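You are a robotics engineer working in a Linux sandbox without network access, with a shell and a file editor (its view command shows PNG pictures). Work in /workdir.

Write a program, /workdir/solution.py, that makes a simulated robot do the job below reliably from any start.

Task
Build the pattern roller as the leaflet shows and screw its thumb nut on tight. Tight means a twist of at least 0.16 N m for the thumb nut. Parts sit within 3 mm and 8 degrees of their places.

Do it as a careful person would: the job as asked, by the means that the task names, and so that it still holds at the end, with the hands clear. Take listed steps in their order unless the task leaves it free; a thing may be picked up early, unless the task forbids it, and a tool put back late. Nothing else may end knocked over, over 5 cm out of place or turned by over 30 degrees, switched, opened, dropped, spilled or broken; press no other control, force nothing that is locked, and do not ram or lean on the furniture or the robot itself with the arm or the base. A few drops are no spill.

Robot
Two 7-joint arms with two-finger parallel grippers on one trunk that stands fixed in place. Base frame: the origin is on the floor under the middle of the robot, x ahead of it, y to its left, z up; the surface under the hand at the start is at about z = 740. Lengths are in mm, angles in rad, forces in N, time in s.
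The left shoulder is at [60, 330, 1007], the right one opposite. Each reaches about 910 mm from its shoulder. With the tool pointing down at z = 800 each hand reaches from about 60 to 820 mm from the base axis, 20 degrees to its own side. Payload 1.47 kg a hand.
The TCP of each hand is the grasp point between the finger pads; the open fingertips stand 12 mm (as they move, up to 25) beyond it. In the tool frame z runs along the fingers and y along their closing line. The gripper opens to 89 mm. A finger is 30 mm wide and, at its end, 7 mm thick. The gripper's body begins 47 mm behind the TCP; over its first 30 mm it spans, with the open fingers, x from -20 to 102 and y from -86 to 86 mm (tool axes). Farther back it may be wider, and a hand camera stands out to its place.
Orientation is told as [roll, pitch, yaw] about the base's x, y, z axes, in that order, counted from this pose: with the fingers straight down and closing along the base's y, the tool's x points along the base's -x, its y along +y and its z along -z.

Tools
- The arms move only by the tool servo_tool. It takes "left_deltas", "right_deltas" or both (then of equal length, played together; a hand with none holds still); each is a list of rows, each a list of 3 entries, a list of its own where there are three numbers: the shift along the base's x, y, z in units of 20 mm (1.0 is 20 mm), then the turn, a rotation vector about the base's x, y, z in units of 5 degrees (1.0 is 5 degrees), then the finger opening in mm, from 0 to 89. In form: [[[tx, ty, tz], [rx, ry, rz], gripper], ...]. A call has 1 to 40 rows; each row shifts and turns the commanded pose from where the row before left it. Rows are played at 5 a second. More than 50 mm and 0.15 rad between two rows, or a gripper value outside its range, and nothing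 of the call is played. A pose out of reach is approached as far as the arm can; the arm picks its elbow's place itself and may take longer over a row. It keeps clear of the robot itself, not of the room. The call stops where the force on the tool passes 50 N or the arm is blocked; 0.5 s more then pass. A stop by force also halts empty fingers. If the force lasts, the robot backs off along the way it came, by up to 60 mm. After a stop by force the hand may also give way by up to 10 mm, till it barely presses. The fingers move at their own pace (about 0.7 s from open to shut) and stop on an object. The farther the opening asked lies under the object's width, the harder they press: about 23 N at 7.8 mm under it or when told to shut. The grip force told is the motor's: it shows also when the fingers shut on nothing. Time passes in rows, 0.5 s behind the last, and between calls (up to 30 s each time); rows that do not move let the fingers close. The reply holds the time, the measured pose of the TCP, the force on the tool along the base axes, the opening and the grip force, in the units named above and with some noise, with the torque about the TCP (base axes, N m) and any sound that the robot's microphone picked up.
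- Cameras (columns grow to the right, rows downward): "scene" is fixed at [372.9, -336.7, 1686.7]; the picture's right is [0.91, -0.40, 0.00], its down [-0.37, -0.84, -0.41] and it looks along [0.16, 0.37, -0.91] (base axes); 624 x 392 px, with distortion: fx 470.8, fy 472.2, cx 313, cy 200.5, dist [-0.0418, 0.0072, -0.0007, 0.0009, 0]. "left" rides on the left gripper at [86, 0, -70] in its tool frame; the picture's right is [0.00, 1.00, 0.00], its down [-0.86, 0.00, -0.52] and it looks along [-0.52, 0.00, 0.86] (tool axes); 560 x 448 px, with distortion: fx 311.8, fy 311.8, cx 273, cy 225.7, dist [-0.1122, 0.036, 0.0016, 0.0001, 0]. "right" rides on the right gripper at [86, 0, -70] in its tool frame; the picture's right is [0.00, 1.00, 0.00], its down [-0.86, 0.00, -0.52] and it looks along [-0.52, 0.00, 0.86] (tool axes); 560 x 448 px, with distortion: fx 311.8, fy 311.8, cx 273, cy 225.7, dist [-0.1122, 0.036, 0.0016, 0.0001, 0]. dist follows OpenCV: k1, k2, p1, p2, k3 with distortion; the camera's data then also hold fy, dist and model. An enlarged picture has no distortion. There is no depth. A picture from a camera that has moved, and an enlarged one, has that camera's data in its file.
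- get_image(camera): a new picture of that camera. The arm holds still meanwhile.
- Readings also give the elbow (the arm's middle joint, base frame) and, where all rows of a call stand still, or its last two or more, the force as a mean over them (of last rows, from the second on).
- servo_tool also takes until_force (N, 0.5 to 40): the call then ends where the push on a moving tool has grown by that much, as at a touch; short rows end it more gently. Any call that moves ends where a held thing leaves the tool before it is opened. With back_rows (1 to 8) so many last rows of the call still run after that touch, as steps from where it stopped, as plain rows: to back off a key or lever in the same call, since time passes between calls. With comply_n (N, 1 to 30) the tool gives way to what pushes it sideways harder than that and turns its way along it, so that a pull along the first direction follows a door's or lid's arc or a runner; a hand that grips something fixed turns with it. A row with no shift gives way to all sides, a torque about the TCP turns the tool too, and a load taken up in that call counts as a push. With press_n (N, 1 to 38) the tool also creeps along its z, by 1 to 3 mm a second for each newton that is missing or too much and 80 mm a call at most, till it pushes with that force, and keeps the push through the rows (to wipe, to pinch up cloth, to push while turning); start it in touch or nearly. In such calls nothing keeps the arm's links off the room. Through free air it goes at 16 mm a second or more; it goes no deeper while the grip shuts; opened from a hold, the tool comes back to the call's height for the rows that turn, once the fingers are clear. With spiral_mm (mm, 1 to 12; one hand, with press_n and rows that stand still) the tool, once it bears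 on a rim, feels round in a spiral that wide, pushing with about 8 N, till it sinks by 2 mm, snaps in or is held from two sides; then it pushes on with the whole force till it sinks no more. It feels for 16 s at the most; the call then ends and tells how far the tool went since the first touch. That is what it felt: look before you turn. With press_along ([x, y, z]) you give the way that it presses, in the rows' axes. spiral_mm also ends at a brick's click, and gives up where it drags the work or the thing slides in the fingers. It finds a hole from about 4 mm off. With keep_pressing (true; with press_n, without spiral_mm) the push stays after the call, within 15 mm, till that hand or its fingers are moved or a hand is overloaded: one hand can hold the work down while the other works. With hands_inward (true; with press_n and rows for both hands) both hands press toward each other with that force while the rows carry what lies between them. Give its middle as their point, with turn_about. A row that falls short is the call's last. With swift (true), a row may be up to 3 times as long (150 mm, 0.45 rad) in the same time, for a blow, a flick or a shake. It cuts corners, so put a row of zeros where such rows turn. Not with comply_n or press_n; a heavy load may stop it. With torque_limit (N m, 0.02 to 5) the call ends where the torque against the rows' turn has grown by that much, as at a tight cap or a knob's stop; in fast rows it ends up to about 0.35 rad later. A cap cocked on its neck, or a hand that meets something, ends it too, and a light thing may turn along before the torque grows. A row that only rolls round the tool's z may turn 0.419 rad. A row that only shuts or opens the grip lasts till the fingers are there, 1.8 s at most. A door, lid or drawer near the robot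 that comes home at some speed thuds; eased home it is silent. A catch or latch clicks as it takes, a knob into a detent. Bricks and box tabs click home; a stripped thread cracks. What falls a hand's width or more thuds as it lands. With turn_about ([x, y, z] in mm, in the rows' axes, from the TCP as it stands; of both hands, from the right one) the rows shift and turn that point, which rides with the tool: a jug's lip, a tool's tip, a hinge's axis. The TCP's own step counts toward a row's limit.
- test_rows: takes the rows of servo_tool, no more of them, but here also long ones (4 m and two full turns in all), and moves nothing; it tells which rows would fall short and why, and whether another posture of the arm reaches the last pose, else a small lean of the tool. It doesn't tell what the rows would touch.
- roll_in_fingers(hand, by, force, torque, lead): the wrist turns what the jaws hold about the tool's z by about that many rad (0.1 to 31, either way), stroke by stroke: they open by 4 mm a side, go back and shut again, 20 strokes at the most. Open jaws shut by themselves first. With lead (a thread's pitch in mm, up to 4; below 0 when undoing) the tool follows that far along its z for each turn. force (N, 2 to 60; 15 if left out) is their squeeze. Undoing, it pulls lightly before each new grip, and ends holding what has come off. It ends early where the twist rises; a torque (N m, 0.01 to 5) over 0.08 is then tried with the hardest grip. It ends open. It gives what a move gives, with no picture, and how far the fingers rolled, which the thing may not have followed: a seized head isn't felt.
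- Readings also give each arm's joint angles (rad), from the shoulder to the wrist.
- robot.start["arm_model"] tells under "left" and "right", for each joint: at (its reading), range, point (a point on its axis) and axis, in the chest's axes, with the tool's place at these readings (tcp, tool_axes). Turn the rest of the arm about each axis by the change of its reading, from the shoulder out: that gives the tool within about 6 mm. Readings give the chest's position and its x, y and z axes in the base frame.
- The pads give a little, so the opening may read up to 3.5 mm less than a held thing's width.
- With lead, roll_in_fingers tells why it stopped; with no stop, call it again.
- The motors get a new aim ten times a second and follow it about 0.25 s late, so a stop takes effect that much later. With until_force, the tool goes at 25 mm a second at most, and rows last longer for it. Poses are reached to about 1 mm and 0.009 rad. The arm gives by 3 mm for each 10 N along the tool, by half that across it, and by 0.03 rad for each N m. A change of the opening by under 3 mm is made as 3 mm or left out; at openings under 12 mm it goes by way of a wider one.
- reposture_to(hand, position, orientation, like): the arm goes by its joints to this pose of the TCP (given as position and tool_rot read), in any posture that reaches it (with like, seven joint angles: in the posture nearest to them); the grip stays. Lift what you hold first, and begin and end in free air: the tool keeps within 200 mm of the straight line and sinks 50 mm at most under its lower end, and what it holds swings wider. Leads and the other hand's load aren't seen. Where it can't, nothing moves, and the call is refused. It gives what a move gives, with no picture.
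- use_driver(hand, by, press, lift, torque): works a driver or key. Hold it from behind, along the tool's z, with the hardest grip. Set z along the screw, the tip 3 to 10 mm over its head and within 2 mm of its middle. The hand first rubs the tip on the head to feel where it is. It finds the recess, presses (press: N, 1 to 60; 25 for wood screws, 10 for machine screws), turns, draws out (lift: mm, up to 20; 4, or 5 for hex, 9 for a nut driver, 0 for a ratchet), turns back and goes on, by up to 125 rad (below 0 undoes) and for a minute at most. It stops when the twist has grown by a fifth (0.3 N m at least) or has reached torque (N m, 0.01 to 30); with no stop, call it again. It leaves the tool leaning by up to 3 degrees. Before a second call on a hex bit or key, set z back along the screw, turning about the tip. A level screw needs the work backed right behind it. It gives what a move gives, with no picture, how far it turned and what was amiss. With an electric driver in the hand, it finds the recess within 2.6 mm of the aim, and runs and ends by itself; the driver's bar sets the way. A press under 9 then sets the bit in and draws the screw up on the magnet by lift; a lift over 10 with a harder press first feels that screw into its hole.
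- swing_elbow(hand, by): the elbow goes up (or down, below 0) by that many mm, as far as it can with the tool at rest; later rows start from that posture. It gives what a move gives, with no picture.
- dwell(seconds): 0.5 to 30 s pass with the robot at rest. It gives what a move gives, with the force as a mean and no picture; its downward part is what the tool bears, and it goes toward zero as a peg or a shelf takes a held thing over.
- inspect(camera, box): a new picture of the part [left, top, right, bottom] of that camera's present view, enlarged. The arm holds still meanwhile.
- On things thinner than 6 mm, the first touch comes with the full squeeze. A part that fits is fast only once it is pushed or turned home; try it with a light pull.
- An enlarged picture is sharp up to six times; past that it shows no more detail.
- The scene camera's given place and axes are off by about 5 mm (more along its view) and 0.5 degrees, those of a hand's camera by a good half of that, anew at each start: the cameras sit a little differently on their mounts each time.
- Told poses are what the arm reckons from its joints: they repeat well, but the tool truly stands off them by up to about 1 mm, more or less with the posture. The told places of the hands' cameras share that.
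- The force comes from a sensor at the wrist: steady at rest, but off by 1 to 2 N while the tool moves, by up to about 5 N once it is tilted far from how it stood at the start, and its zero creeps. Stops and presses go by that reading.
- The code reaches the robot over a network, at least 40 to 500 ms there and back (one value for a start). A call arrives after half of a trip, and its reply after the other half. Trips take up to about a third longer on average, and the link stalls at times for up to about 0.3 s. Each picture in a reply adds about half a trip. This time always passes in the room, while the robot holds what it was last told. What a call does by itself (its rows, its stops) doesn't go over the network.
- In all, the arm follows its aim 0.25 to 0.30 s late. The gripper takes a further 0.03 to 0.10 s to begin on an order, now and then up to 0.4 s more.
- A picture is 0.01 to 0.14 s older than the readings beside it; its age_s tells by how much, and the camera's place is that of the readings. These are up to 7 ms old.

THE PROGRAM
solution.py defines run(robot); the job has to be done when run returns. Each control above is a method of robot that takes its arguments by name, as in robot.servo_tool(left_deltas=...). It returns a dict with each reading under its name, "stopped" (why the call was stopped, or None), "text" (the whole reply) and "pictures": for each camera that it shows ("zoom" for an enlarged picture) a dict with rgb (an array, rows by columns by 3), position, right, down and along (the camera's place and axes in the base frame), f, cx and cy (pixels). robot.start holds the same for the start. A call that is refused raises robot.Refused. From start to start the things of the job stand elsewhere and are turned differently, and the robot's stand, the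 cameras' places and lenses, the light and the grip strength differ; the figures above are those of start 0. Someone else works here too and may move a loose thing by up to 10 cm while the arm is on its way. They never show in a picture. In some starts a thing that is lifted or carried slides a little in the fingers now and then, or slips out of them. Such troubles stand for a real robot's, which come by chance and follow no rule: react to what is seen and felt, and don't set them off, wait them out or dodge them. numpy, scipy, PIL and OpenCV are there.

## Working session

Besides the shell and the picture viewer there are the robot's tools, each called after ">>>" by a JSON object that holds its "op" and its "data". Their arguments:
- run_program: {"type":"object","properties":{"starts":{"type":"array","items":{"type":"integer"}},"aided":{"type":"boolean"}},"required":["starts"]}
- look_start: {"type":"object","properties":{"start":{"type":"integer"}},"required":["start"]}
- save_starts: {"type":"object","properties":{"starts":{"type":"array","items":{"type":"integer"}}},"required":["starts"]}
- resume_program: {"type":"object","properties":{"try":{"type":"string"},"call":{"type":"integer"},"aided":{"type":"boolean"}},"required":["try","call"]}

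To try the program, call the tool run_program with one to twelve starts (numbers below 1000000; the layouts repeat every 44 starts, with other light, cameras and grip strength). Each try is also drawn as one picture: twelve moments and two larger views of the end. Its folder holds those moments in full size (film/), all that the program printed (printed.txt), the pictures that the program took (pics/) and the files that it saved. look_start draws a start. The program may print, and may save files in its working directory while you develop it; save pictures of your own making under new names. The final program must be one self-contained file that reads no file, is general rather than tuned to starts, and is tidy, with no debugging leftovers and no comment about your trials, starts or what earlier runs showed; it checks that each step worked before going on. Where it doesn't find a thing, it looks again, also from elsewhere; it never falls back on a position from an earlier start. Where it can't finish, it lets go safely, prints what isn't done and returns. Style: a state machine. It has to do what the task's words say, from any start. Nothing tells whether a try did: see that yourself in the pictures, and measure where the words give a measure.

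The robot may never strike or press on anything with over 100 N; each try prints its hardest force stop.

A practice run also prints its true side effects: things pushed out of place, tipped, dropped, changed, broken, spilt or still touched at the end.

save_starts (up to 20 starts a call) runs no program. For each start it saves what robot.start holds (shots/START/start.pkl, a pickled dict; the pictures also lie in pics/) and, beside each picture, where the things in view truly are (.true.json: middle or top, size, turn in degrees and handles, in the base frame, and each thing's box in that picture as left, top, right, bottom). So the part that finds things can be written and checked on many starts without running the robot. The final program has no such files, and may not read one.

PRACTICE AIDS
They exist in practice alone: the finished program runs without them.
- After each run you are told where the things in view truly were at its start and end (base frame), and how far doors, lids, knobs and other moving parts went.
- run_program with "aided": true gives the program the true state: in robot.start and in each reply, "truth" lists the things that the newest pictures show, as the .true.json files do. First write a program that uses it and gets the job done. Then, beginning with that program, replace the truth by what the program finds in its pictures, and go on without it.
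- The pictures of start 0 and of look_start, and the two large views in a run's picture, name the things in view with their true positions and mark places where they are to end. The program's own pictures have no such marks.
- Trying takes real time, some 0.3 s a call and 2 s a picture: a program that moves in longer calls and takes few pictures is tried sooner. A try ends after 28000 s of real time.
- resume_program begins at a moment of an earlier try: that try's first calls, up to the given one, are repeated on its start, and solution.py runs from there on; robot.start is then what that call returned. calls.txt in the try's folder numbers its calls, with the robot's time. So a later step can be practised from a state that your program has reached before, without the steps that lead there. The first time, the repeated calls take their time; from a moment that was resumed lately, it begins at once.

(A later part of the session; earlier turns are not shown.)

```bash
cd /workdir && cat src/d_bench.py src/e_gripper.py
```

```text
# ----------------------------------------------------------------------------- the work bench

TABLE_TOP, BOARD_TOP = 740.0, 749.0
DISC_TOP, SHOULDER, AXLE_TIP = 754.0, 854.0, 865.0
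TILE = 72
FRAME_SCORE, LIKELY = 0.3, 0.33
THREAD = [(3, SHOULDER), (3, AXLE_TIP - 0.8), (2.2, AXLE_TIP), (0, AXLE_TIP)]


def on_board(profile, plain=()):
    return Shape(np.array(profile) - [0, BOARD_TOP], plain)


BARE_FRAME = on_board([(0, BOARD_TOP), (22, BOARD_TOP), (22, DISC_TOP), (4, DISC_TOP),
                       (4, SHOULDER), *THREAD], plain=(1,))
BARE_TIP = on_board([(0, 835), (4, 835), (4, SHOULDER), *THREAD], plain=(1,))
TIP_IN_CORE = on_board([(0, 850), (8, 850), (8, 850.8), (6.45, SHOULDER), (4.45, SHOULDER),
                        *THREAD], plain=(1, 2, 5))
TIP_ALONE = on_board([(0, SHOULDER), *THREAD], plain=(1,))


class Bench:
    """The work board and what is fixed on it, laid out from the axle along the frame's handle."""
    BOARD = (-70, 210, -310, 310)
    MARGIN = 200
    HANDLE_MIDDLE, HANDLE_TOP = 130, 772
    # from, to along the handle; from, to across it; top
    BLOCKS = ((-31, 13, -31, 31, DISC_TOP), (13, 75, -11, 11, DISC_TOP),
              (74, 194, -15, 15, HANDLE_TOP + 1), (99, 171, -24, 24, 769), (26, 35, 106, 115, 775))
    LEAFLET_FOOT, LEAFLET_SLOPE = 235, 1.2

    def __init__(self, axle, handle):
        self.axle = np.r_[axle[:2], BOARD_TOP]
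        self.origin = flat(axle)
        along = unit(flat(handle - axle))
        self.axes = np.array([along, np.cross(UP, along), UP])

    def world(self, local):
        return self.origin + np.asarray(local, float) @ self.axes

    def local(self, points):
        return (points - self.origin) @ self.axes.T

    def align(self, views):
        """Fits the board's place and turn to its edges."""
        u0, u1, w0, w1 = self.BOARD
        corners = np.array([(u, w, BOARD_TOP) for u, w in ((u0, w0), (u1, w0), (u1, w1), (u0, w1))])
        sides = np.roll(corners, -1, 0) - corners
        share = np.linspace(0.05, 0.95, 25)[:, None, None]
        for window in (7, 5, 4, 3, 3):
            points = self.world(corners + share * sides).reshape(-1, 3)
            directions = np.tile(unit(sides) @ self.axes, (len(share), 1))
            rows = []
            for view in views:
                errors, gains, weights = match_edges(view, points, directions, window)
                outward = np.cross(directions, UP)
                sharp = ((view.eye - points) * outward).sum(1) < 20
                rows.append((np.c_[gains[:, :2], np.cross(points - self.origin, gains)[:, 2]],
                             errors, weights * sharp))
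            step = robust_step(*map(np.concatenate, zip(*rows)), window, (2, 2, 0.03), np.zeros(3))
            self.origin = self.origin + [step[0], step[1], 0]
            self.axes = self.axes @ turn(UP, np.degrees(step[2])).T

    def inside_board(self, points):
        """How far points lie inside the board's edge; below 0 outside."""
        u, w, _ = np.moveaxis(self.local(points), -1, 0)
        u0, u1, w0, w1 = self.BOARD
        return np.min([u - u0, u1 - u, w - w0, w1 - w], 0)

    def ground(self, points, margin=0.0):
        """The height of what is under the points, with the board taken wider by the margin."""
        return np.where(self.inside_board(points) > -margin, BOARD_TOP, TABLE_TOP)

    def rest(self, shape, middles, axis):
        """Where the foot of a body is that lies on the ground, its middle over these points."""
        low = shape.lowest(axis)
        bases = flat(middles - axis * shape.height / 2)
        return bases + (self.ground(bases + low) - low[2])[..., None] * UP

    def area(self, pitch):
        """A grid over the board and the table around it, up to the leaflet."""
        u0, _, w0, w1 = self.BOARD
        us = np.arange(self.LEAFLET_FOOT - pitch / 2, u0 - self.MARGIN - pitch / 2, -pitch)
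        ws = np.arange(w0 - self.MARGIN, w1 + self.MARGIN + pitch / 2, pitch)
        return self.world(np.stack(np.broadcast_arrays(us[:, None], ws, BOARD_TOP), -1))

    def on_fixture(self, point):
        u, w, _ = self.local(point)
        return any(u0 - 2 < u < u1 + 2 and w0 - 2 < w < w1 + 2 for u0, u1, w0, w1, _ in self.BLOCKS)

    def fixtures(self):
        """Points on the tops of the frame, its cleats, the peg and the leaflet."""
        points = [(u, w, top) for u0, u1, w0, w1, top in self.BLOCKS
                  for u in np.linspace(u0, u1, (u1 - u0) // 4 + 2)
                  for w in np.linspace(w0, w1, (w1 - w0) // 4 + 2)]
        points += [(self.LEAFLET_FOOT + run, w, TABLE_TOP + self.LEAFLET_SLOPE * run)
                   for run in range(0, 200, 10) for w in range(-300, 301, 10)]
        return self.world(points)


def teal_bars(view):
    """Middles and directions of teal patches that have the size of the frame's handle."""
    pitch, reach = 1.5, 300
    plane = np.r_[view.eye[:2], Bench.HANDLE_TOP] + grid(reach, pitch)
    plane = plane.reshape(-1, round(2 * reach / pitch) + 1, 3)
    hue, saturation, brightness = cv2.split(
        cv2.cvtColor(sample(view.smooth, view.project(plane)) / 255, cv2.COLOR_RGB2HSV))
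    teal = (hue > 155) & (hue < 200) & (saturation > 0.25) & (brightness > 0.12)
    teal = cv2.morphologyEx(np.uint8(teal), cv2.MORPH_OPEN, np.ones((7, 7), np.uint8))
    count, labels = cv2.connectedComponents(teal)
    for label in range(1, count):
        patch = plane[labels == label]
        variances, directions = np.linalg.eigh(np.cov(patch[:, :2].T))
        width, length = np.sqrt(12 * variances)
        if 15 < width < 45 and 95 < length < 125:
            yield patch.mean(0), np.r_[directions[:, 1], 0]


def find_frame(views):
    """The bench, from the handle and the axle beyond one of its ends; None if not seen."""
    bars = [(np.linalg.norm(view.eye - middle), middle, direction)
            for view in views for middle, direction in teal_bars(view)]
    shifts = grid(14, 1.5)
    for (_, middle, direction), end in product(sorted(bars, key=lambda bar: bar[0]), (-1, 1)):
        base = np.r_[(middle + end * Bench.HANDLE_MIDDLE * direction)[:2], BOARD_TOP]
        scores = vote(views, BARE_FRAME, Pose(base, UP), shifts, 1.5)
        if scores.max() > FRAME_SCORE:
            bench = Bench(base + shifts[scores.argmax()], middle)
            bench.align(views)
            return bench
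    return None


def vote(views, shape, pose, shifts, pitch):
    """`scan` over a square of shifts in the nearest views; the best two of them count."""
    side = round(np.sqrt(len(shifts)))
    near = sorted((view for view in views if view.frames(pose.base)),
                  key=lambda view: np.linalg.norm(view.eye - pose.base))[:3]
    if not near:
        return np.zeros(len(shifts))
    scores = [scan(view, shape, pose, shifts, pitch).reshape(side, side) for view in near]
    lenient = [(score + cv2.dilate(score, np.ones((3, 3), np.uint8))) / 2 for score in scores]
    return np.sort(lenient, axis=0)[-2:].mean(0).ravel()


def leanings(tilts, count):
    """Directions of an axis that leans by each of the tilts to `count` sides."""
    return [turn(UP, 360 * side / count) @ turn(Y, tilt) @ UP
            for tilt in tilts for side in range(count if tilt % 180 else 1)]


def resting_axes(kind):
    """The ways a part may lean, lie or stand on its head."""
    if kind is CORE:
        return leanings((95,), 48) + leanings((20, 88, 102), 24) + [-UP]
    axes = leanings((20, 35, 52, 70), 12) + leanings((90,), 24)
    return axes if kind.reversible else axes + leanings((130, 160, 180), 12)


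def candidates(views, bench, shape, axes, places, reach):
    """Resting poses of a shape that show within reach of the places, as (score, shape, pose)."""
    pitch = 2.0
    square = grid(reach, pitch)
    side = round(np.sqrt(len(square)))
    for place, axis in product(places, axes):
        bases = bench.rest(shape, place + square, axis)
        central = Pose(bases[len(bases) // 2], axis)
        scores = vote(views, shape, central, bases - central.base, pitch)
        peaks = cv2.dilate(scores.reshape(side, side), np.ones((9, 9), np.uint8)).ravel()
        for index in np.flatnonzero((scores == peaks) & (scores > LIKELY)):
            yield float(scores[index]), shape, Pose(bases[index], axis)


def cluttered_places(views, bench):
    """Places on and around the board where the views show some small thing."""
    ground = bench.area(3) + 6 * UP
    pixels = [view.project(ground) for view in views]
    clutter = np.array([sample(view.clutter, at) for view, at in zip(views, pixels)])
    distances = [np.linalg.norm(ground - view.eye, axis=2)
                 + 1000 * (sample(view.clear, at, cv2.INTER_NEAREST) == 0)
                 for view, at in zip(views, pixels)]
    level = np.median(np.take_along_axis(clutter, np.argsort(distances, 0)[:3], 0), 0)
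    return ground[(level == cv2.dilate(level, np.ones((9, 9), np.uint8))) & (level > 0.2)]


def colour_of(views, shape, pose):
    view = min(views, key=lambda view: np.linalg.norm(view.eye - pose.base)
               + 1000 * (not view.shows(pose.base[None])[0]))
    return view.colour(shape.surface(pose, 3.0, view.eye))


def best_fit(view, shape, starts, spread, lean):
    """Of the fits from several poses, the one that explains the most edge."""
    return max((fit(view, shape, start, spread, lean) for start in starts),
               key=lambda result: (result[1] - 0.3) * len(shape.outline(result[0], view.eye, 1)[0]))


def locate(view, kind, bench, guess):
    """The pose of a resting part in a close view, or None if it isn't near the guess."""
    shape, pitch = kind.shape, 1.2
    middles = guess.at(shape.height / 2) + grid(12, pitch)
    trials = []
    for axis in [guess.axis, UP, *resting_axes(kind)]:
        bases = bench.rest(shape, middles, axis)
        central = Pose(bases[len(bases) // 2], axis)
        scores = scan(view, shape, central, bases - central.base, pitch)
        trials.append((scores.max(), Pose(bases[scores.argmax()], axis)))
    starts = [pose for _, pose in sorted(trials, key=lambda trial: -trial[0])]
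    starts = ([pose for pose in starts if pose.tilt < 110][:5]
              + [pose for pose in starts if pose.tilt >= 110][:3])
    pose, found = best_fit(view, shape, starts, (4, 4, 3), 12)
    if kind.reversible and pose.tilt > 90:
        pose = pose.turned_over(shape.height)
    if min(pose.tilt, 180 - pose.tilt) < 12:
        pose = stood_flat(view, shape, bench, pose, found)
    note("locate", view, kind, guess, pose, found, colour_of([view], shape, pose))
    least = 0.83 * kind.sure_score + 0.05 * bench.on_fixture(pose.at(shape.height / 2))
    return pose if found > least and kind.suits(colour_of([view], shape, pose)) else None


def stood_flat(view, shape, bench, pose, found):
    """The pose put flat on the ground, if the view allows that; else the pose as it is."""
    half, plumb = shape.height / 2, np.sign(pose.axis[2]) * UP
    middle = pose.at(half)
    sink = min(middle[2] - half - bench.ground(middle + grid(3, 3)), key=abs)
    ray = middle - view.eye
    start = Pose(middle - ray * sink / ray[2] - half * plumb, plumb)
    standing, share = fit(view, shape, start, (3, 3, 0.01), 0.01)
    nearly = angle(pose.axis, plumb) < 2.5 and abs(sink) < 2.3
    return standing if nearly or share > found - 0.015 else pose


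def confirm(view, kind, pose):
    """The pose of a resting part once more, if it is still where it was; else None."""
    shown = view.shows(kind.shape.outline(pose, view.eye, 2)[0]).mean()
    if shown < 0.5:
        return pose
    shifts = grid(6, 0.8)
    scores = scan(view, kind.shape, pose, shifts, 0.8)
    spread, lean = ((2, 2, 0.01), 0.01) if abs(pose.axis[2]) > 0.999 else ((2, 2, 1.5), 4)
    now, found = fit(view, kind.shape, Pose(pose.base + shifts[scores.argmax()], pose.axis),
                     spread, lean)
    note("confirm", view, kind, pose, now, found, scores.max(), shown)
    return now if found + scores.max() > 0.7 * shown else None


def locate_held(view, kind, guess, axes):
    """The pose of a part between the fingers of a tool with these axes, or None.

    It may have slid along the pads or swung about their closing line.
    """
    shape, pitch = kind.shape, 1.0
    shifts = grid(10, pitch, axes[:, 0], axes[:, 2])
    pivot = guess.at(max(np.mean(kind.held), kind.held[1] - 17))
    trials = []
    for degrees in np.arange(-10, 11) * (1.5 if kind is CORE else 4):
        swing = turn(axes[:, 1], degrees)
        pose = Pose(pivot + swing @ (guess.base - pivot), swing @ guess.axis)
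        scores = scan(view, shape, pose, shifts, pitch, kind.squeeze)
        scores -= 0.01 * np.linalg.norm(shifts, axis=1)
        trials.append((scores.max() - 0.002 * abs(degrees),
                       Pose(pose.base + shifts[scores.argmax()], pose.axis)))
    trials.sort(key=lambda trial: -trial[0])
    pose, found = max((fit(view, shape, pose, (2, 2, 2), 5, kind.squeeze) for _, pose in trials[:3]),
                      key=lambda result: result[1])
    note("held", view, kind, guess, pose, found, trials[0][0])
    return pose if trials[0][0] > 0.2 else None


def locate_tip(view, axle, in_core):
    """Where the axle stands, from its threaded tip in a close view; or None."""
    shape, shifts = TIP_IN_CORE if in_core else BARE_TIP, grid(9, 0.4)
    scores = scan(view, shape, Pose(axle, UP), shifts, 0.4)
    pose, found = fit(view, TIP_ALONE, Pose(axle + shifts[scores.argmax()], UP),
                      (0.3, 0.3, 0.01), 0.001)
    note("tip", view, None, Pose(axle, UP), pose, found, scores.max())
    return pose.base if scores.max() > 0.3 else None


def locate_on_axle(view, kind, seat):
    """The pose of a part on the axle, at its seat or a little above it; or None."""
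    shifts = np.arange(-3, 10, 0.5)[:, None] * UP
    scores = scan(view, kind.shape, seat, shifts, 1.0)
    pose, found = fit(view, kind.shape, Pose(seat.base + shifts[scores.argmax()], UP),
                      (0.5, 0.5, 2), 2)
    note("seat", view, kind, seat, pose, found, scores.max())
    return pose if found + scores.max() > 0.66 else None


@dataclass(eq=False)
class Part:
    kind: Kind
    pose: Pose = None
    failures: int = 0

    @property
    def middle(self):
        return self.pose.at(self.kind.shape.height / 2)

    def overlaps(self, points, radius):
        """Whether, seen from above, something that wide at the points would lie well on it."""
        spine = self.pose.at(np.linspace(0, self.kind.shape.height, 7)[:, None])
        distances = np.linalg.norm(flat(np.atleast_2d(points)[:, None] - spine), axis=2)
        return distances.min() < 0.7 * (radius + self.kind.shape.radius)


class Scene:
    """Where the loose parts lie and which parts are on the axle."""

    def __init__(self, bench):
        self.bench = bench
        self.loose = [Part(kind) for kind in ORDER]
        self.stacked = []
        self.misses = []
        self.mistaken = []

    def seat(self, count):
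< truncated lines 318-335 >
...([self.bench.fixtures(), self.stack_points(), *parts])

    def was_missed(self, part):
        """Notes that a close look didn't show the part; tells whether one had failed there before."""
        before = any(miss.kind is part.kind and miss.overlaps(part.middle, 0) for miss in self.misses)
        self.misses.append(Part(part.kind, part.pose))
        return before

    def update(self, views, complete):
        """Finds the parts that aren't where they were. Views that aren't `complete` can't
        tell that a part is gone, so it then keeps its place unless it shows elsewhere."""
        if self.stacked[1:]:
            for view in views:
                view.cover(self.stack_points())
        missing = [part for part in self.loose if self._is_missing(views, part)]
        shapes = {part.kind.shape for part in missing}
        tiles = self.bench.area(TILE).reshape(-1, 3)
        self._assign(views, missing, lambda kind: kind.sure_score, [
            found for shape in shapes
            for found in candidates(views, self.bench, shape, [UP], tiles, TILE / 2)])
        if not (missing and complete):
            return
        places = [place for place in cluttered_places(views, self.bench)
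                  if not self._taken(place, 12, missing)]
        kinds = {part.kind.shape: part.kind for part in missing}
        self._assign(views, missing, lambda kind: LIKELY, [
            (score - 0.2 * self.bench.on_fixture(pose.at(shape.height / 2)), shape, pose)
            for kind in kinds.values()
            for score, shape, pose in candidates(views, self.bench, kind.shape,
                                                 [UP, *resting_axes(kind)], places,
                                                 max(18, 0.55 * kind.shape.height))])
        for part in missing:
            part.pose = None

    @staticmethod
    def _is_missing(views, part):
        if part.pose is None:
            return True
        outline = part.kind.shape.surface(part.pose, 6)
        showing = [view for view in views if view.shows(outline).mean() > 0.9]
        return bool(showing) and (vote(showing, part.kind.shape, part.pose, grid(4, 2), 2).max()
                                  < 0.8 * part.kind.sure_score)

    def _taken(self, points, radius, missing):
        return any(part.overlaps(points, radius) for part in self.loose if part not in missing)

    def _assign(self, views, missing, least_score, proposals):
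        """Gives the best free proposals to the missing parts and takes these off the list."""
        for score, shape, pose in sorted(proposals, key=lambda proposal: -proposal[0]):
            spine = pose.at(np.linspace(0, shape.height, 7)[:, None])
            takers = [part for part in missing
                      if part.kind.shape is shape and score > least_score(part.kind)
                      and not any(wrong.kind is part.kind and wrong.overlaps(spine, 0)
                                  for wrong in self.mistaken)]
            if not takers or self._taken(spine, shape.radius, missing):
                continue
            colour = colour_of(views, shape, pose)
            takers = [part for part in takers if part.kind.suits(colour)]
            if takers:
                part = min(takers, key=lambda part: 1000 if part.pose is None
                           else np.linalg.norm(part.pose.base - pose.base))
                part.pose = pose
                note("found", part.kind.name, pose, score)
                missing.remove(part)

# ------------------------------------------------------------------------------- the gripper

OPEN = 89.0
CLEAR_HEIGHT = AXLE_TIP + 18   # what travels stays above this
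CAMERA_AT = np.array([86.0, 0.0, -70.0])
CAMERA_AXES = np.array([[0, 1, 0], [-0.8557, 0, -0.5174], [-0.5174, 0, 0.8557]])
DOWN = np.diag([1.0, -1.0, -1.0])   # fingers down, the camera on the far side


def tip_reach(gap):
    """How far the fingertips stand beyond the TCP; they swing on links."""
    return np.sqrt(55 ** 2 - ((gap - 18) / 2) ** 2) - 29.8


def finger_boxes(narrow, wide):
    """The room a finger sweeps between two openings: x from, to, |y| from, to, and front z."""
    inner, outer, tip = narrow / 2, wide / 2, tip_reach(narrow)
    return np.array([(-15, 15, inner, outer + 8, tip), (-15, 15, inner, outer + 14, tip - 12),
                     (-18, 18, inner, outer + 28, tip - 38), (-20, 20, inner, outer + 46, tip - 54)])


BODY_BOXES = np.array([(-22, 28, -52, 52, -47), (-37, 37, -52, 52, -62), (-58, 0, -13, 13, -83),
                       (68, 110, -15, 15, -59), (0, 110, -15, 15, -88), (-70, 70, -70, 70, -150)])


def clearance(points, boxes):
    """Least distance from points in the tool's axes to boxes that reach back without end."""
    if not len(points):
        return np.inf
    x, y, z = points[:, :1], np.abs(points[:, 1:2]), points[:, 2:]
    x0, x1, y0, y1, front = boxes.T
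    beyond = np.array([np.maximum(x0 - x, x - x1), np.maximum(y0 - y, y - y1), z - front])
    outside = np.linalg.norm(np.maximum(beyond, 0), axis=0)
    return float(np.where(outside > 0, outside, beyond.max(0)).min())


def underside(width, opening):
    """Points, in the tool's axes, that come nearest to the ground in a grasp."""
    tips = [(x, side * y, tip_reach(gap)) for gap in (width, opening) for side in (-1, 1)
            for y in (gap / 2, gap / 2 + 8) for x in np.linspace(-15, 15, 13)]
    boxes = np.vstack([finger_boxes(opening, opening)[1:], BODY_BOXES])
    corners = [(x, side * y1, front + 5) for x0, x1, _, y1, front in boxes
               for x in (x0, x1) for side in (-1, 1)]
    return np.array(tips + corners)


def heading(axes):
    """How far the tool is turned about the vertical from `DOWN`."""
    upright = shortest_turn(axes[:, 2], -UP) @ axes
    return float(np.degrees(np.arctan2(upright[1, 0], upright[0, 0])))


def fingertip_edges():
    """Edges of the open fingertips that stand out against the ground, in the tool's axes."""
    inner = 44.4
    lines = np.array([[(-10, inner, 10.75), (10, inner, 10.75)],
                      [(-14.4, inner, 4.5), (-14.4, inner, -11.5)],
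                      [(15.2, inner + 2.8, 10.65), (15.2, inner + 5.5, 10.65)],
                      [(15.2, inner + 7.6, 8.5), (15.2, inner + 7.6, 2.5)]])
    start, end = np.concatenate([lines, lines * [1, -1, 1]]).transpose(1, 0, 2)
    share = np.linspace(0, 1, 12)[:, None, None]
    return ((start + share * (end - start)).reshape(-1, 3),
            np.tile(unit(end - start), (len(share), 1)))


def tool_axes(picture):
    return np.array([picture["right"], picture["down"], picture["along"]]).T @ CAMERA_AXES


def in_tool_axes(picture):
    right, down, along = CAMERA_AXES
    return {**picture, "position": CAMERA_AT, "right": right, "down": down, "along": along}


def camera_offset(pictures):
    """How far a hand camera sits off its told place, from the open fingers in its pictures."""
    points, directions = fingertip_edges()
    views = [View(in_tool_axes(picture)) for picture in pictures]
    shifts = np.array(list(product(np.arange(-9.0, 9.1), repeat=3)))
    shift = shifts[sum(edge_scores(view, points, directions, shifts, 1.0)
                       for view in views).argmax()]
    for window in (2, 1.5, 1, 0.8, 0.6, 0.6):
        matches = [match_edges(view, points + shift, directions, window) for view in views]
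        errors, gains, weights = map(np.concatenate, zip(*matches))
        shift = shift + robust_step(gains, errors, weights, window, np.full(3, 5.0), -shift)
    return -shift


class Slipped(Exception):
    """The held part has left the fingers."""


class Blocked(Exception):
    """A move through free air met something."""


class Hand:
    """One arm with its gripper and camera."""
    WRIST_BEHIND, WRIST_ASIDE, ARM_LENGTH = 247, 76, 649
    MID_JOINTS = [0.4, -0.4, -0.25, 2.05, -0.1, 1.45, 0.1]

    def __init__(self, robot, side):
        self.robot, self.side = robot, side
        self.outward = 1 if side == "left" else -1
        self.shoulder = np.array([60, 330 * self.outward, 1007])
        self.home = np.array([380, 360 * self.outward, 1030])
        self.lens = robot.start["pictures"][side]
        self.eye_offset = None
        self.opening = OPEN
        self.read(robot.start)

    def read(self, reply):
        self.position = np.array(reply[f"{self.side}_position"], float)
        rotation = Rotation.from_euler("xyz", reply[f"{self.side}_tool_rot"]).as_matrix()
        self.axes = rotation @ np.diag([-1.0, 1.0, -1.0])
        self.gap = reply[f"{self.side}_finger_gap"]
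        note("read", self.side, reply)
        return reply.get("stopped") or ""

    def relative(self, pose):
        return Pose((pose.base - self.position) @ self.axes, pose.axis @ self.axes)

    def carried(self, held):
        """A pose in the base frame, from one in the tool's axes."""
        return Pose(self.position + self.axes @ held.base, self.axes @ held.axis)

    def holds(self, kind):
        return -4 < self.gap - kind.width < 2.5

    def stretch(self, position, axes):
        """The share of the arm's length that a pose takes."""
        arm = axes.T @ (position - self.shoulder)
        return np.hypot(arm[2] - self.WRIST_BEHIND,
                        np.hypot(*arm[:2]) - self.WRIST_ASIDE) / self.ARM_LENGTH

    def row(self, shift=(0, 0, 0), rotation=(0, 0, 0)):
        return [[float(mm) / 20 for mm in shift], [float(degrees) / 5 for degrees in rotation],
                float(self.opening)]

    def rows(self, path, step, swing=8.0):
        """Rows through (position, axes) waypoints, each at most `step` mm and `swing` degrees."""
        rows = []
        for (start, before), (end, after) in zip([(self.position, self.axes), *path], path):
            rotation = np.degrees(Rotation.from_matrix(after @ before.T).as_rotvec())
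            count = int(max(np.linalg.norm(end - start) / step, np.linalg.norm(rotation) / swing)) + 1
            rows += [self.row((end - start) / count, rotation / count)] * count
        return rows

    def play(self, rows, **options):
        """Plays rows; tells whether they ended at a touch that the options ask for."""
        for first in range(0, len(rows), 40):
            stopped = self.read(self.robot.servo_tool(
                **{f"{self.side}_deltas": rows[first:first + 40]}, **options))
            if "left the tool" in stopped:
                raise Slipped
            if stopped and not options:
                raise Blocked
            if stopped:
                return True
        return False

    def move(self, *path, step=40.0):
        self.play(self.rows(path, step) + [self.row()])

    def shift(self, by, step=40.0):
        self.move((self.position + by, self.axes), step=step)

    def settle(self, point, place, tolerance):
        """Corrects sideways until a point in the tool's axes is over a place."""
        for _ in range(2):
            error = flat(place - self.position - self.axes @ point)
            if np.linalg.norm(error) > tolerance:
                self.shift(error)

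    def feel(self, direction, legs, force=3.5):
        """Goes straight on by legs of (length, step); tells whether the tool touched something."""
        rows = []
        for length, step in legs:
            count = int(np.ceil(max(length, 0) / step))
            rows += [self.row(direction * length / max(count, 1))] * count
        return self.play(rows, until_force=force)

    def set_opening(self, opening):
        self.opening = min(opening, OPEN)
        self.play([self.row()] * 3)

    def withdraw(self, margin=0.0):
        """Goes back along the fingers until the gripper is that far above everything."""
        lowest = self.position[2] + (underside(self.gap, self.gap) @ self.axes[2]).min()
        if lowest < CLEAR_HEIGHT + margin - 2:
            self.shift(self.axes[:, 2] * (CLEAR_HEIGHT + margin - lowest) / min(self.axes[2, 2], -0.4))

    def go_home(self):
        if np.linalg.norm(self.position - self.home) > 10:
            self.opening = OPEN
            self.move((self.home, DOWN))

    def can_reach(self, *path):
        reply = self.robot.test_rows(**{f"{self.side}_deltas": self.rows(path, 150, 30)})
        note("test", reply["text"][:200])
        return "every row is in reach" in reply["text"]

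    def unwind(self):
        """Goes home with the wrist in the middle of its range."""
        self.read(self.robot.reposture_to(hand=self.side, position=self.home.tolist(),
                                          orientation=[0, 0, np.pi], like=self.MID_JOINTS))

    def screw(self, radians, torque, pitch):
        """Turns what is between the fingers; tells whether the twist rose to that torque."""
        stopped = self.read(self.robot.roll_in_fingers(hand=self.side, by=radians, force=10,
                                                       torque=torque, lead=pitch))
        self.opening = self.gap
        return "rose to the torque" in stopped

    def placed(self, picture):
        """A picture with the camera's place reckoned from the TCP, as the fingers' place is."""
        note("picture", self.side, picture)
        return {**picture, "position": self.position + tool_axes(picture) @ CAMERA_AT}

    def take_picture(self):
        return self.placed(self.robot.get_image(camera=self.side)["pictures"][self.side])

    def view(self, picture):
        """The view of a picture, from where the camera truly sits."""
        return View(picture, tool_axes(picture) @ self.eye_offset)

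    def wide_view(self, picture):
        """The view of a whole picture, with the open fingers marked as hiding what is behind."""
        view, axes = self.view(picture), tool_axes(picture)
        tcp = picture["position"] - axes @ CAMERA_AT
        for (x0, x1, y0, y1, front), side in product(finger_boxes(OPEN, OPEN)[:3], (-1, 1)):
            corners = product((x0, x1), (side * (y0 - 1), side * y1), (front, front - 28))
            view.cover(tcp + np.array(list(corners)) @ axes.T)
        return view

    def close_view(self, shape, pose, margin):
        """An enlarged view of a body with a margin in mm around it."""
        whole = View(in_tool_axes(self.lens), self.eye_offset)
        points = shape.surface(self.relative(pose), 5)
        pixels = whole.project(points)
        size = np.array(whole.clear.shape[::-1])
        half = np.ptp(pixels, axis=0) / 2 + margin * whole.scale(points.mean(0))
        half = size * np.clip((half / size).max(), 1 / 12, 1 / 2)
        middle = np.clip((pixels.min(0) + pixels.max(0)) / 2, half, size - half)
        box = [int(edge) for edge in np.r_[middle - half, middle + half]]
        return self.view(self.placed(self.robot.inspect(camera=self.side, box=box)["pictures"]["zoom"]))


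def camera_over(point, height):
    """The tool pose that has the camera look down on a point from that height."""
    axes = turn(Y, -22) @ DOWN
    return np.r_[point[:2], height] - axes @ CAMERA_AT, axes
```

```bash
cd /workdir && cat src/f_plan.py
```

```text
# ---------------------------------------------------------------------------------- planning

TIP_CLEARANCE = 1.1            # between the fingertips and the ground
MOST_SKEW = 21                 # of a part in the fingers, for it to go straight to the axle
MOST_LEAN, MOST_HEADING = 57, 131
SLANTS = (0, 6, 10, 14, 20, 28, 36, 42, 48, 54, 70, 90, 110, 126, 132, 138, 144)


@dataclass
class Grasp:
    hand: Hand
    position: np.ndarray
    axes: np.ndarray
    opening: float

    def before(self, distance):
        """The pose on the way in that is still that far from the grasp."""
        return self.position - distance * self.axes[:, 2], self.axes

    def entry(self, width):
        """Where the way in begins, with the whole gripper above everything."""
        lowest = self.position[2] + (underside(width, self.opening) @ self.axes[2]).min()
        return self.before(max(CLEAR_HEIGHT - lowest, 50) / -self.axes[2, 2])


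def skew(held):
    """The angle between a held part's axis (in the tool's axes) and the fingers."""
    return angle(held.axis, -UP)


def nearer_end_up(part, axes):
    """The pose of a part that is the same both ways, with its top toward the gripper."""
    if part.kind.reversible and part.pose.axis @ axes[:, 2] > 0:
        return part.pose.turned_over(part.kind.shape.height)
    return part.pose


def levelled(held, tilt=0.0):
    """Tool axes, with no heading, that stand a held part upright or leave it that much tilt."""
    slant = np.degrees(np.arctan2(held.axis[0], -held.axis[2]))
    return turn(Y, np.copysign(tilt, slant) - slant) @ DOWN


def letting_go(kind, held):
    """How best to put a held part on flat ground: (cost, tool axes, height of the TCP).

    One that the tool can't lean far enough to stand up is laid on its side.
    """
    options = []
    for tilt, cost in kind.releases:
        axes = levelled(held, tilt)
        foot = (axes @ held.base + kind.shape.lowest(axes @ held.axis))[2]
        gripper = (underside(kind.width, kind.width + 14) @ axes[2]).min() - 0.5
        height = -min(foot, gripper)
        too_far = max(angle(axes[:, 2], -UP) - MOST_LEAN, 0)
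        options.append((height + foot + cost + 5 * too_far, axes, height))
    return min(options, key=lambda option: option[0])


def finger_directions(pose):
    """Tool axes, with their slant to the part, that shut the pads on its round side from above."""
    level = unit(np.cross(UP, pose.axis)) if abs(pose.axis[2]) < 0.998 else across(pose.axis)[1]
    for roll, slant in product(range(0, 360, 10), {*SLANTS, *(-slant for slant in SLANTS)}):
        closing = turn(pose.axis, roll) @ level
        fingers = turn(closing, slant) @ -pose.axis
        axes = np.stack([np.cross(closing, fingers), closing, fingers], 1)
        if (angle(fingers, -UP) < MOST_LEAN and abs(closing[2]) < 0.3
                and abs(heading(axes)) < MOST_HEADING):
            yield axes, abs(slant)


def grip_options(part, bench):
    """Ways to have the pads on a part without touching the ground: (pose, position, axes, cost)."""
    kind, poses = part.kind, [part.pose]
    if kind.reversible and part.pose.tilt > 60:
        poses.append(part.pose.turned_over(kind.shape.height))
    low, high = kind.held
    middle = (low + high) / 2
    if part.pose.tilt < 45:
        anchors = [max(middle, high - 17)]
    else:
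        anchors = [middle + shift for shift in (0, -14, 14, -28, 28) if middle + abs(shift) < high]
    points = underside(kind.width, kind.width + 14)
    margin = 0 if abs(bench.inside_board(part.middle)) < kind.shape.radius - 3 else 3
    for pose, anchor in product(poses, anchors):
        depths = np.arange(min(anchor - TIP_CLEARANCE, 20), 0.4, -0.4)
        for (axes, slant), aside in product(finger_directions(pose), (0, -3, 3, -7, 7, -12, 12)):
            if (kind.reversible and slant > 90 or aside and not slant
                    or abs(aside) > 7 and pose.tilt < 120):
                continue
            offsets = np.c_[np.full_like(depths, aside), 0 * depths, depths - tip_reach(kind.width)]
            positions = pose.at(anchor) + offsets @ axes.T
            reached = positions[:, None] + points @ axes.T
            fits = (reached[..., 2] - bench.ground(reached, margin)).min(1) > TIP_CLEARANCE - 0.05
            if slant < MOST_LEAN:
                overhang = ((pose.base - reached) @ pose.axis).max(1)
                fits &= overhang < (-0.7 if slant < MOST_SKEW else 4)
            if fits.any():
                first = fits.argmax()
                cost = (0.04 * min(slant, 54) + 0.03 * abs(aside) + 0.004 * abs(heading(axes))
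                        + 0.02 * abs(anchor - anchors[0]) + 2 * (1 - depths[first] / depths[0])
                        + 0.03 * max(angle(axes[:, 2], -UP) - 40, 0))
                yield pose, positions[first], axes, cost


def clear_grasps(part, scene, hands):
    """The grasps that keep clear of everything else, the best first."""
    kind = part.kind
    obstacles = scene.obstacles(but=part)
    distances = np.linalg.norm(flat(obstacles - part.middle), axis=1)
    near = obstacles[distances < 120]
    tall = np.vstack([obstacles[(distances < 230) & (obstacles[:, 2] > part.middle[2] + 8)],
                      kind.shape.surface(part.pose, 4)])
    queue = []
    for pose, position, axes, cost in grip_options(part, scene.bench):
        held = Pose((pose.base - position) @ axes, pose.axis @ axes)
        if skew(held) > MOST_SKEW:
            cost += 3 + 0.6 * letting_go(kind, held)[0]
        for hand, spare in product(hands, (14, 8)):
            grasp = Grasp(hand, position, axes, min(kind.width + spare, OPEN))
            stretch = hand.stretch(position, axes)
            if stretch < 0.985:
                extra = 20 * max(stretch - 0.95, 0) + 0.08 * (14 - spare) + 1.5 * hands.index(hand)
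                heappush(queue, (cost + extra, False, id(grasp), grasp))
    while queue:
        cost, checked, key, grasp = heappop(queue)
        if checked:
            yield grasp
        elif grasp.hand.stretch(*grasp.entry(kind.width)) < 0.988:
            at_fingers = clearance((near - grasp.position) @ grasp.axes,
                                   finger_boxes(kind.width, grasp.opening))
            at_body = clearance((tall - grasp.position) @ grasp.axes, BODY_BOXES)
            if at_fingers > 1 and at_body > 3:
                cost += 0.4 * max(6 - at_fingers, 0) + 0.2 * max(12 - at_body, 0)
                heappush(queue, (cost, True, key, grasp))


def plan_grasp(part, scene, hands):
    """The best clear grasp that an arm reaches, or None."""
    beyond = []
    for grasp in clear_grasps(part, scene, hands):
        if any(other.hand is grasp.hand and np.abs(other.axes - grasp.axes).max() < 0.12
               for other in beyond):
            continue
        if grasp.hand.can_reach(grasp.entry(part.kind.width), grasp.before(0)):
            return grasp
        beyond.append(grasp)
        if len(beyond) > 40:
            break
    return None


def plan_release(hand, part, held, scene):
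    """A pose in which to let go of a held part on free, flat ground; or None."""
    kind, bench = part.kind, scene.bench
    _, leaning, height = letting_go(kind, held)
    room = kind.shape.radius + 40 + np.linalg.norm(flat(leaning @ held.axis)) * kind.shape.height / 2
    obstacles = scene.obstacles(but=part)
    boxes = np.vstack([finger_boxes(kind.width, kind.width + 14), BODY_BOXES])
    points = underside(kind.width, kind.width + 14)
    spots = bench.area(30).reshape(-1, 3)
    spots = spots[(np.abs(bench.inside_board(spots)) > room - 10) & (bench.inside_board(spots) > -130)]
    options = []
    for spot, degrees in product(spots, range(-120, 121, 30)):
        axes = turn(UP, degrees) @ leaning
        position = (flat(spot - axes @ held.at(kind.shape.height / 2))
                    + (bench.ground(spot) + height) * UP)
        distance = np.linalg.norm(flat(spot - hand.shoulder))
        inward = unit(flat(hand.shoulder - spot))
        awkward = max(axes[:, 2] @ inward, 0) + max(-axes @ held.axis @ inward, 0)
        if hand.stretch(position, axes) < 0.95 and 350 < distance < 680:
            cost = np.linalg.norm(flat(spot - hand.position)) + abs(degrees) + 300 * awkward
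            options.append((cost, spot, Grasp(hand, position, axes, kind.width + 14)))
    tests = 0
    for _, spot, release in sorted(options, key=lambda option: option[0]):
        reached = release.position + points @ release.axes.T
        if (np.linalg.norm(flat(obstacles - spot), axis=1).min() > room
                and (reached[:, 2] - bench.ground(reached)).min() > 0
                and clearance((obstacles - release.position) @ release.axes, boxes) > 12):
            above = np.r_[release.position[:2], hand.position[2]], release.axes
            if hand.can_reach(above, release.before(0), release.entry(kind.width)):
                return release
            tests += 1
            if tests > 30:
                break
    return None


def over_axle(hand, held, axle, aside):
    """The tool pose, within easy reach, that holds a part upright beside the axle's tip."""
    options = []
    for degrees in range(-120, 121, 20):
        axes = turn(UP, degrees) @ levelled(held)
        foot = np.r_[axle[:2], CLEAR_HEIGHT] - aside * unit(flat(axes[:, 0]))
        stretch = hand.stretch(np.r_[axle[:2], CLEAR_HEIGHT] - axes @ held.base, axes)
        options.append((abs(degrees) + 5000 * max(stretch - 0.95, 0), foot - axes @ held.base, axes))
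    return min(options, key=lambda option: option[0])[1:]


def lowest_foot(axes, held, scene):
    """How far down the axle a part can be led before the gripper's body meets the tip."""
    seat, points = scene.next_seat().base, scene.stack_points()
    for height in np.arange(SHOULDER, seat[2], -1.0):
        position = np.r_[seat[:2], height - 3] - axes @ held.base
        if clearance((points - position) @ axes, BODY_BOXES) < 2:
            return height
    return seat[2]
```

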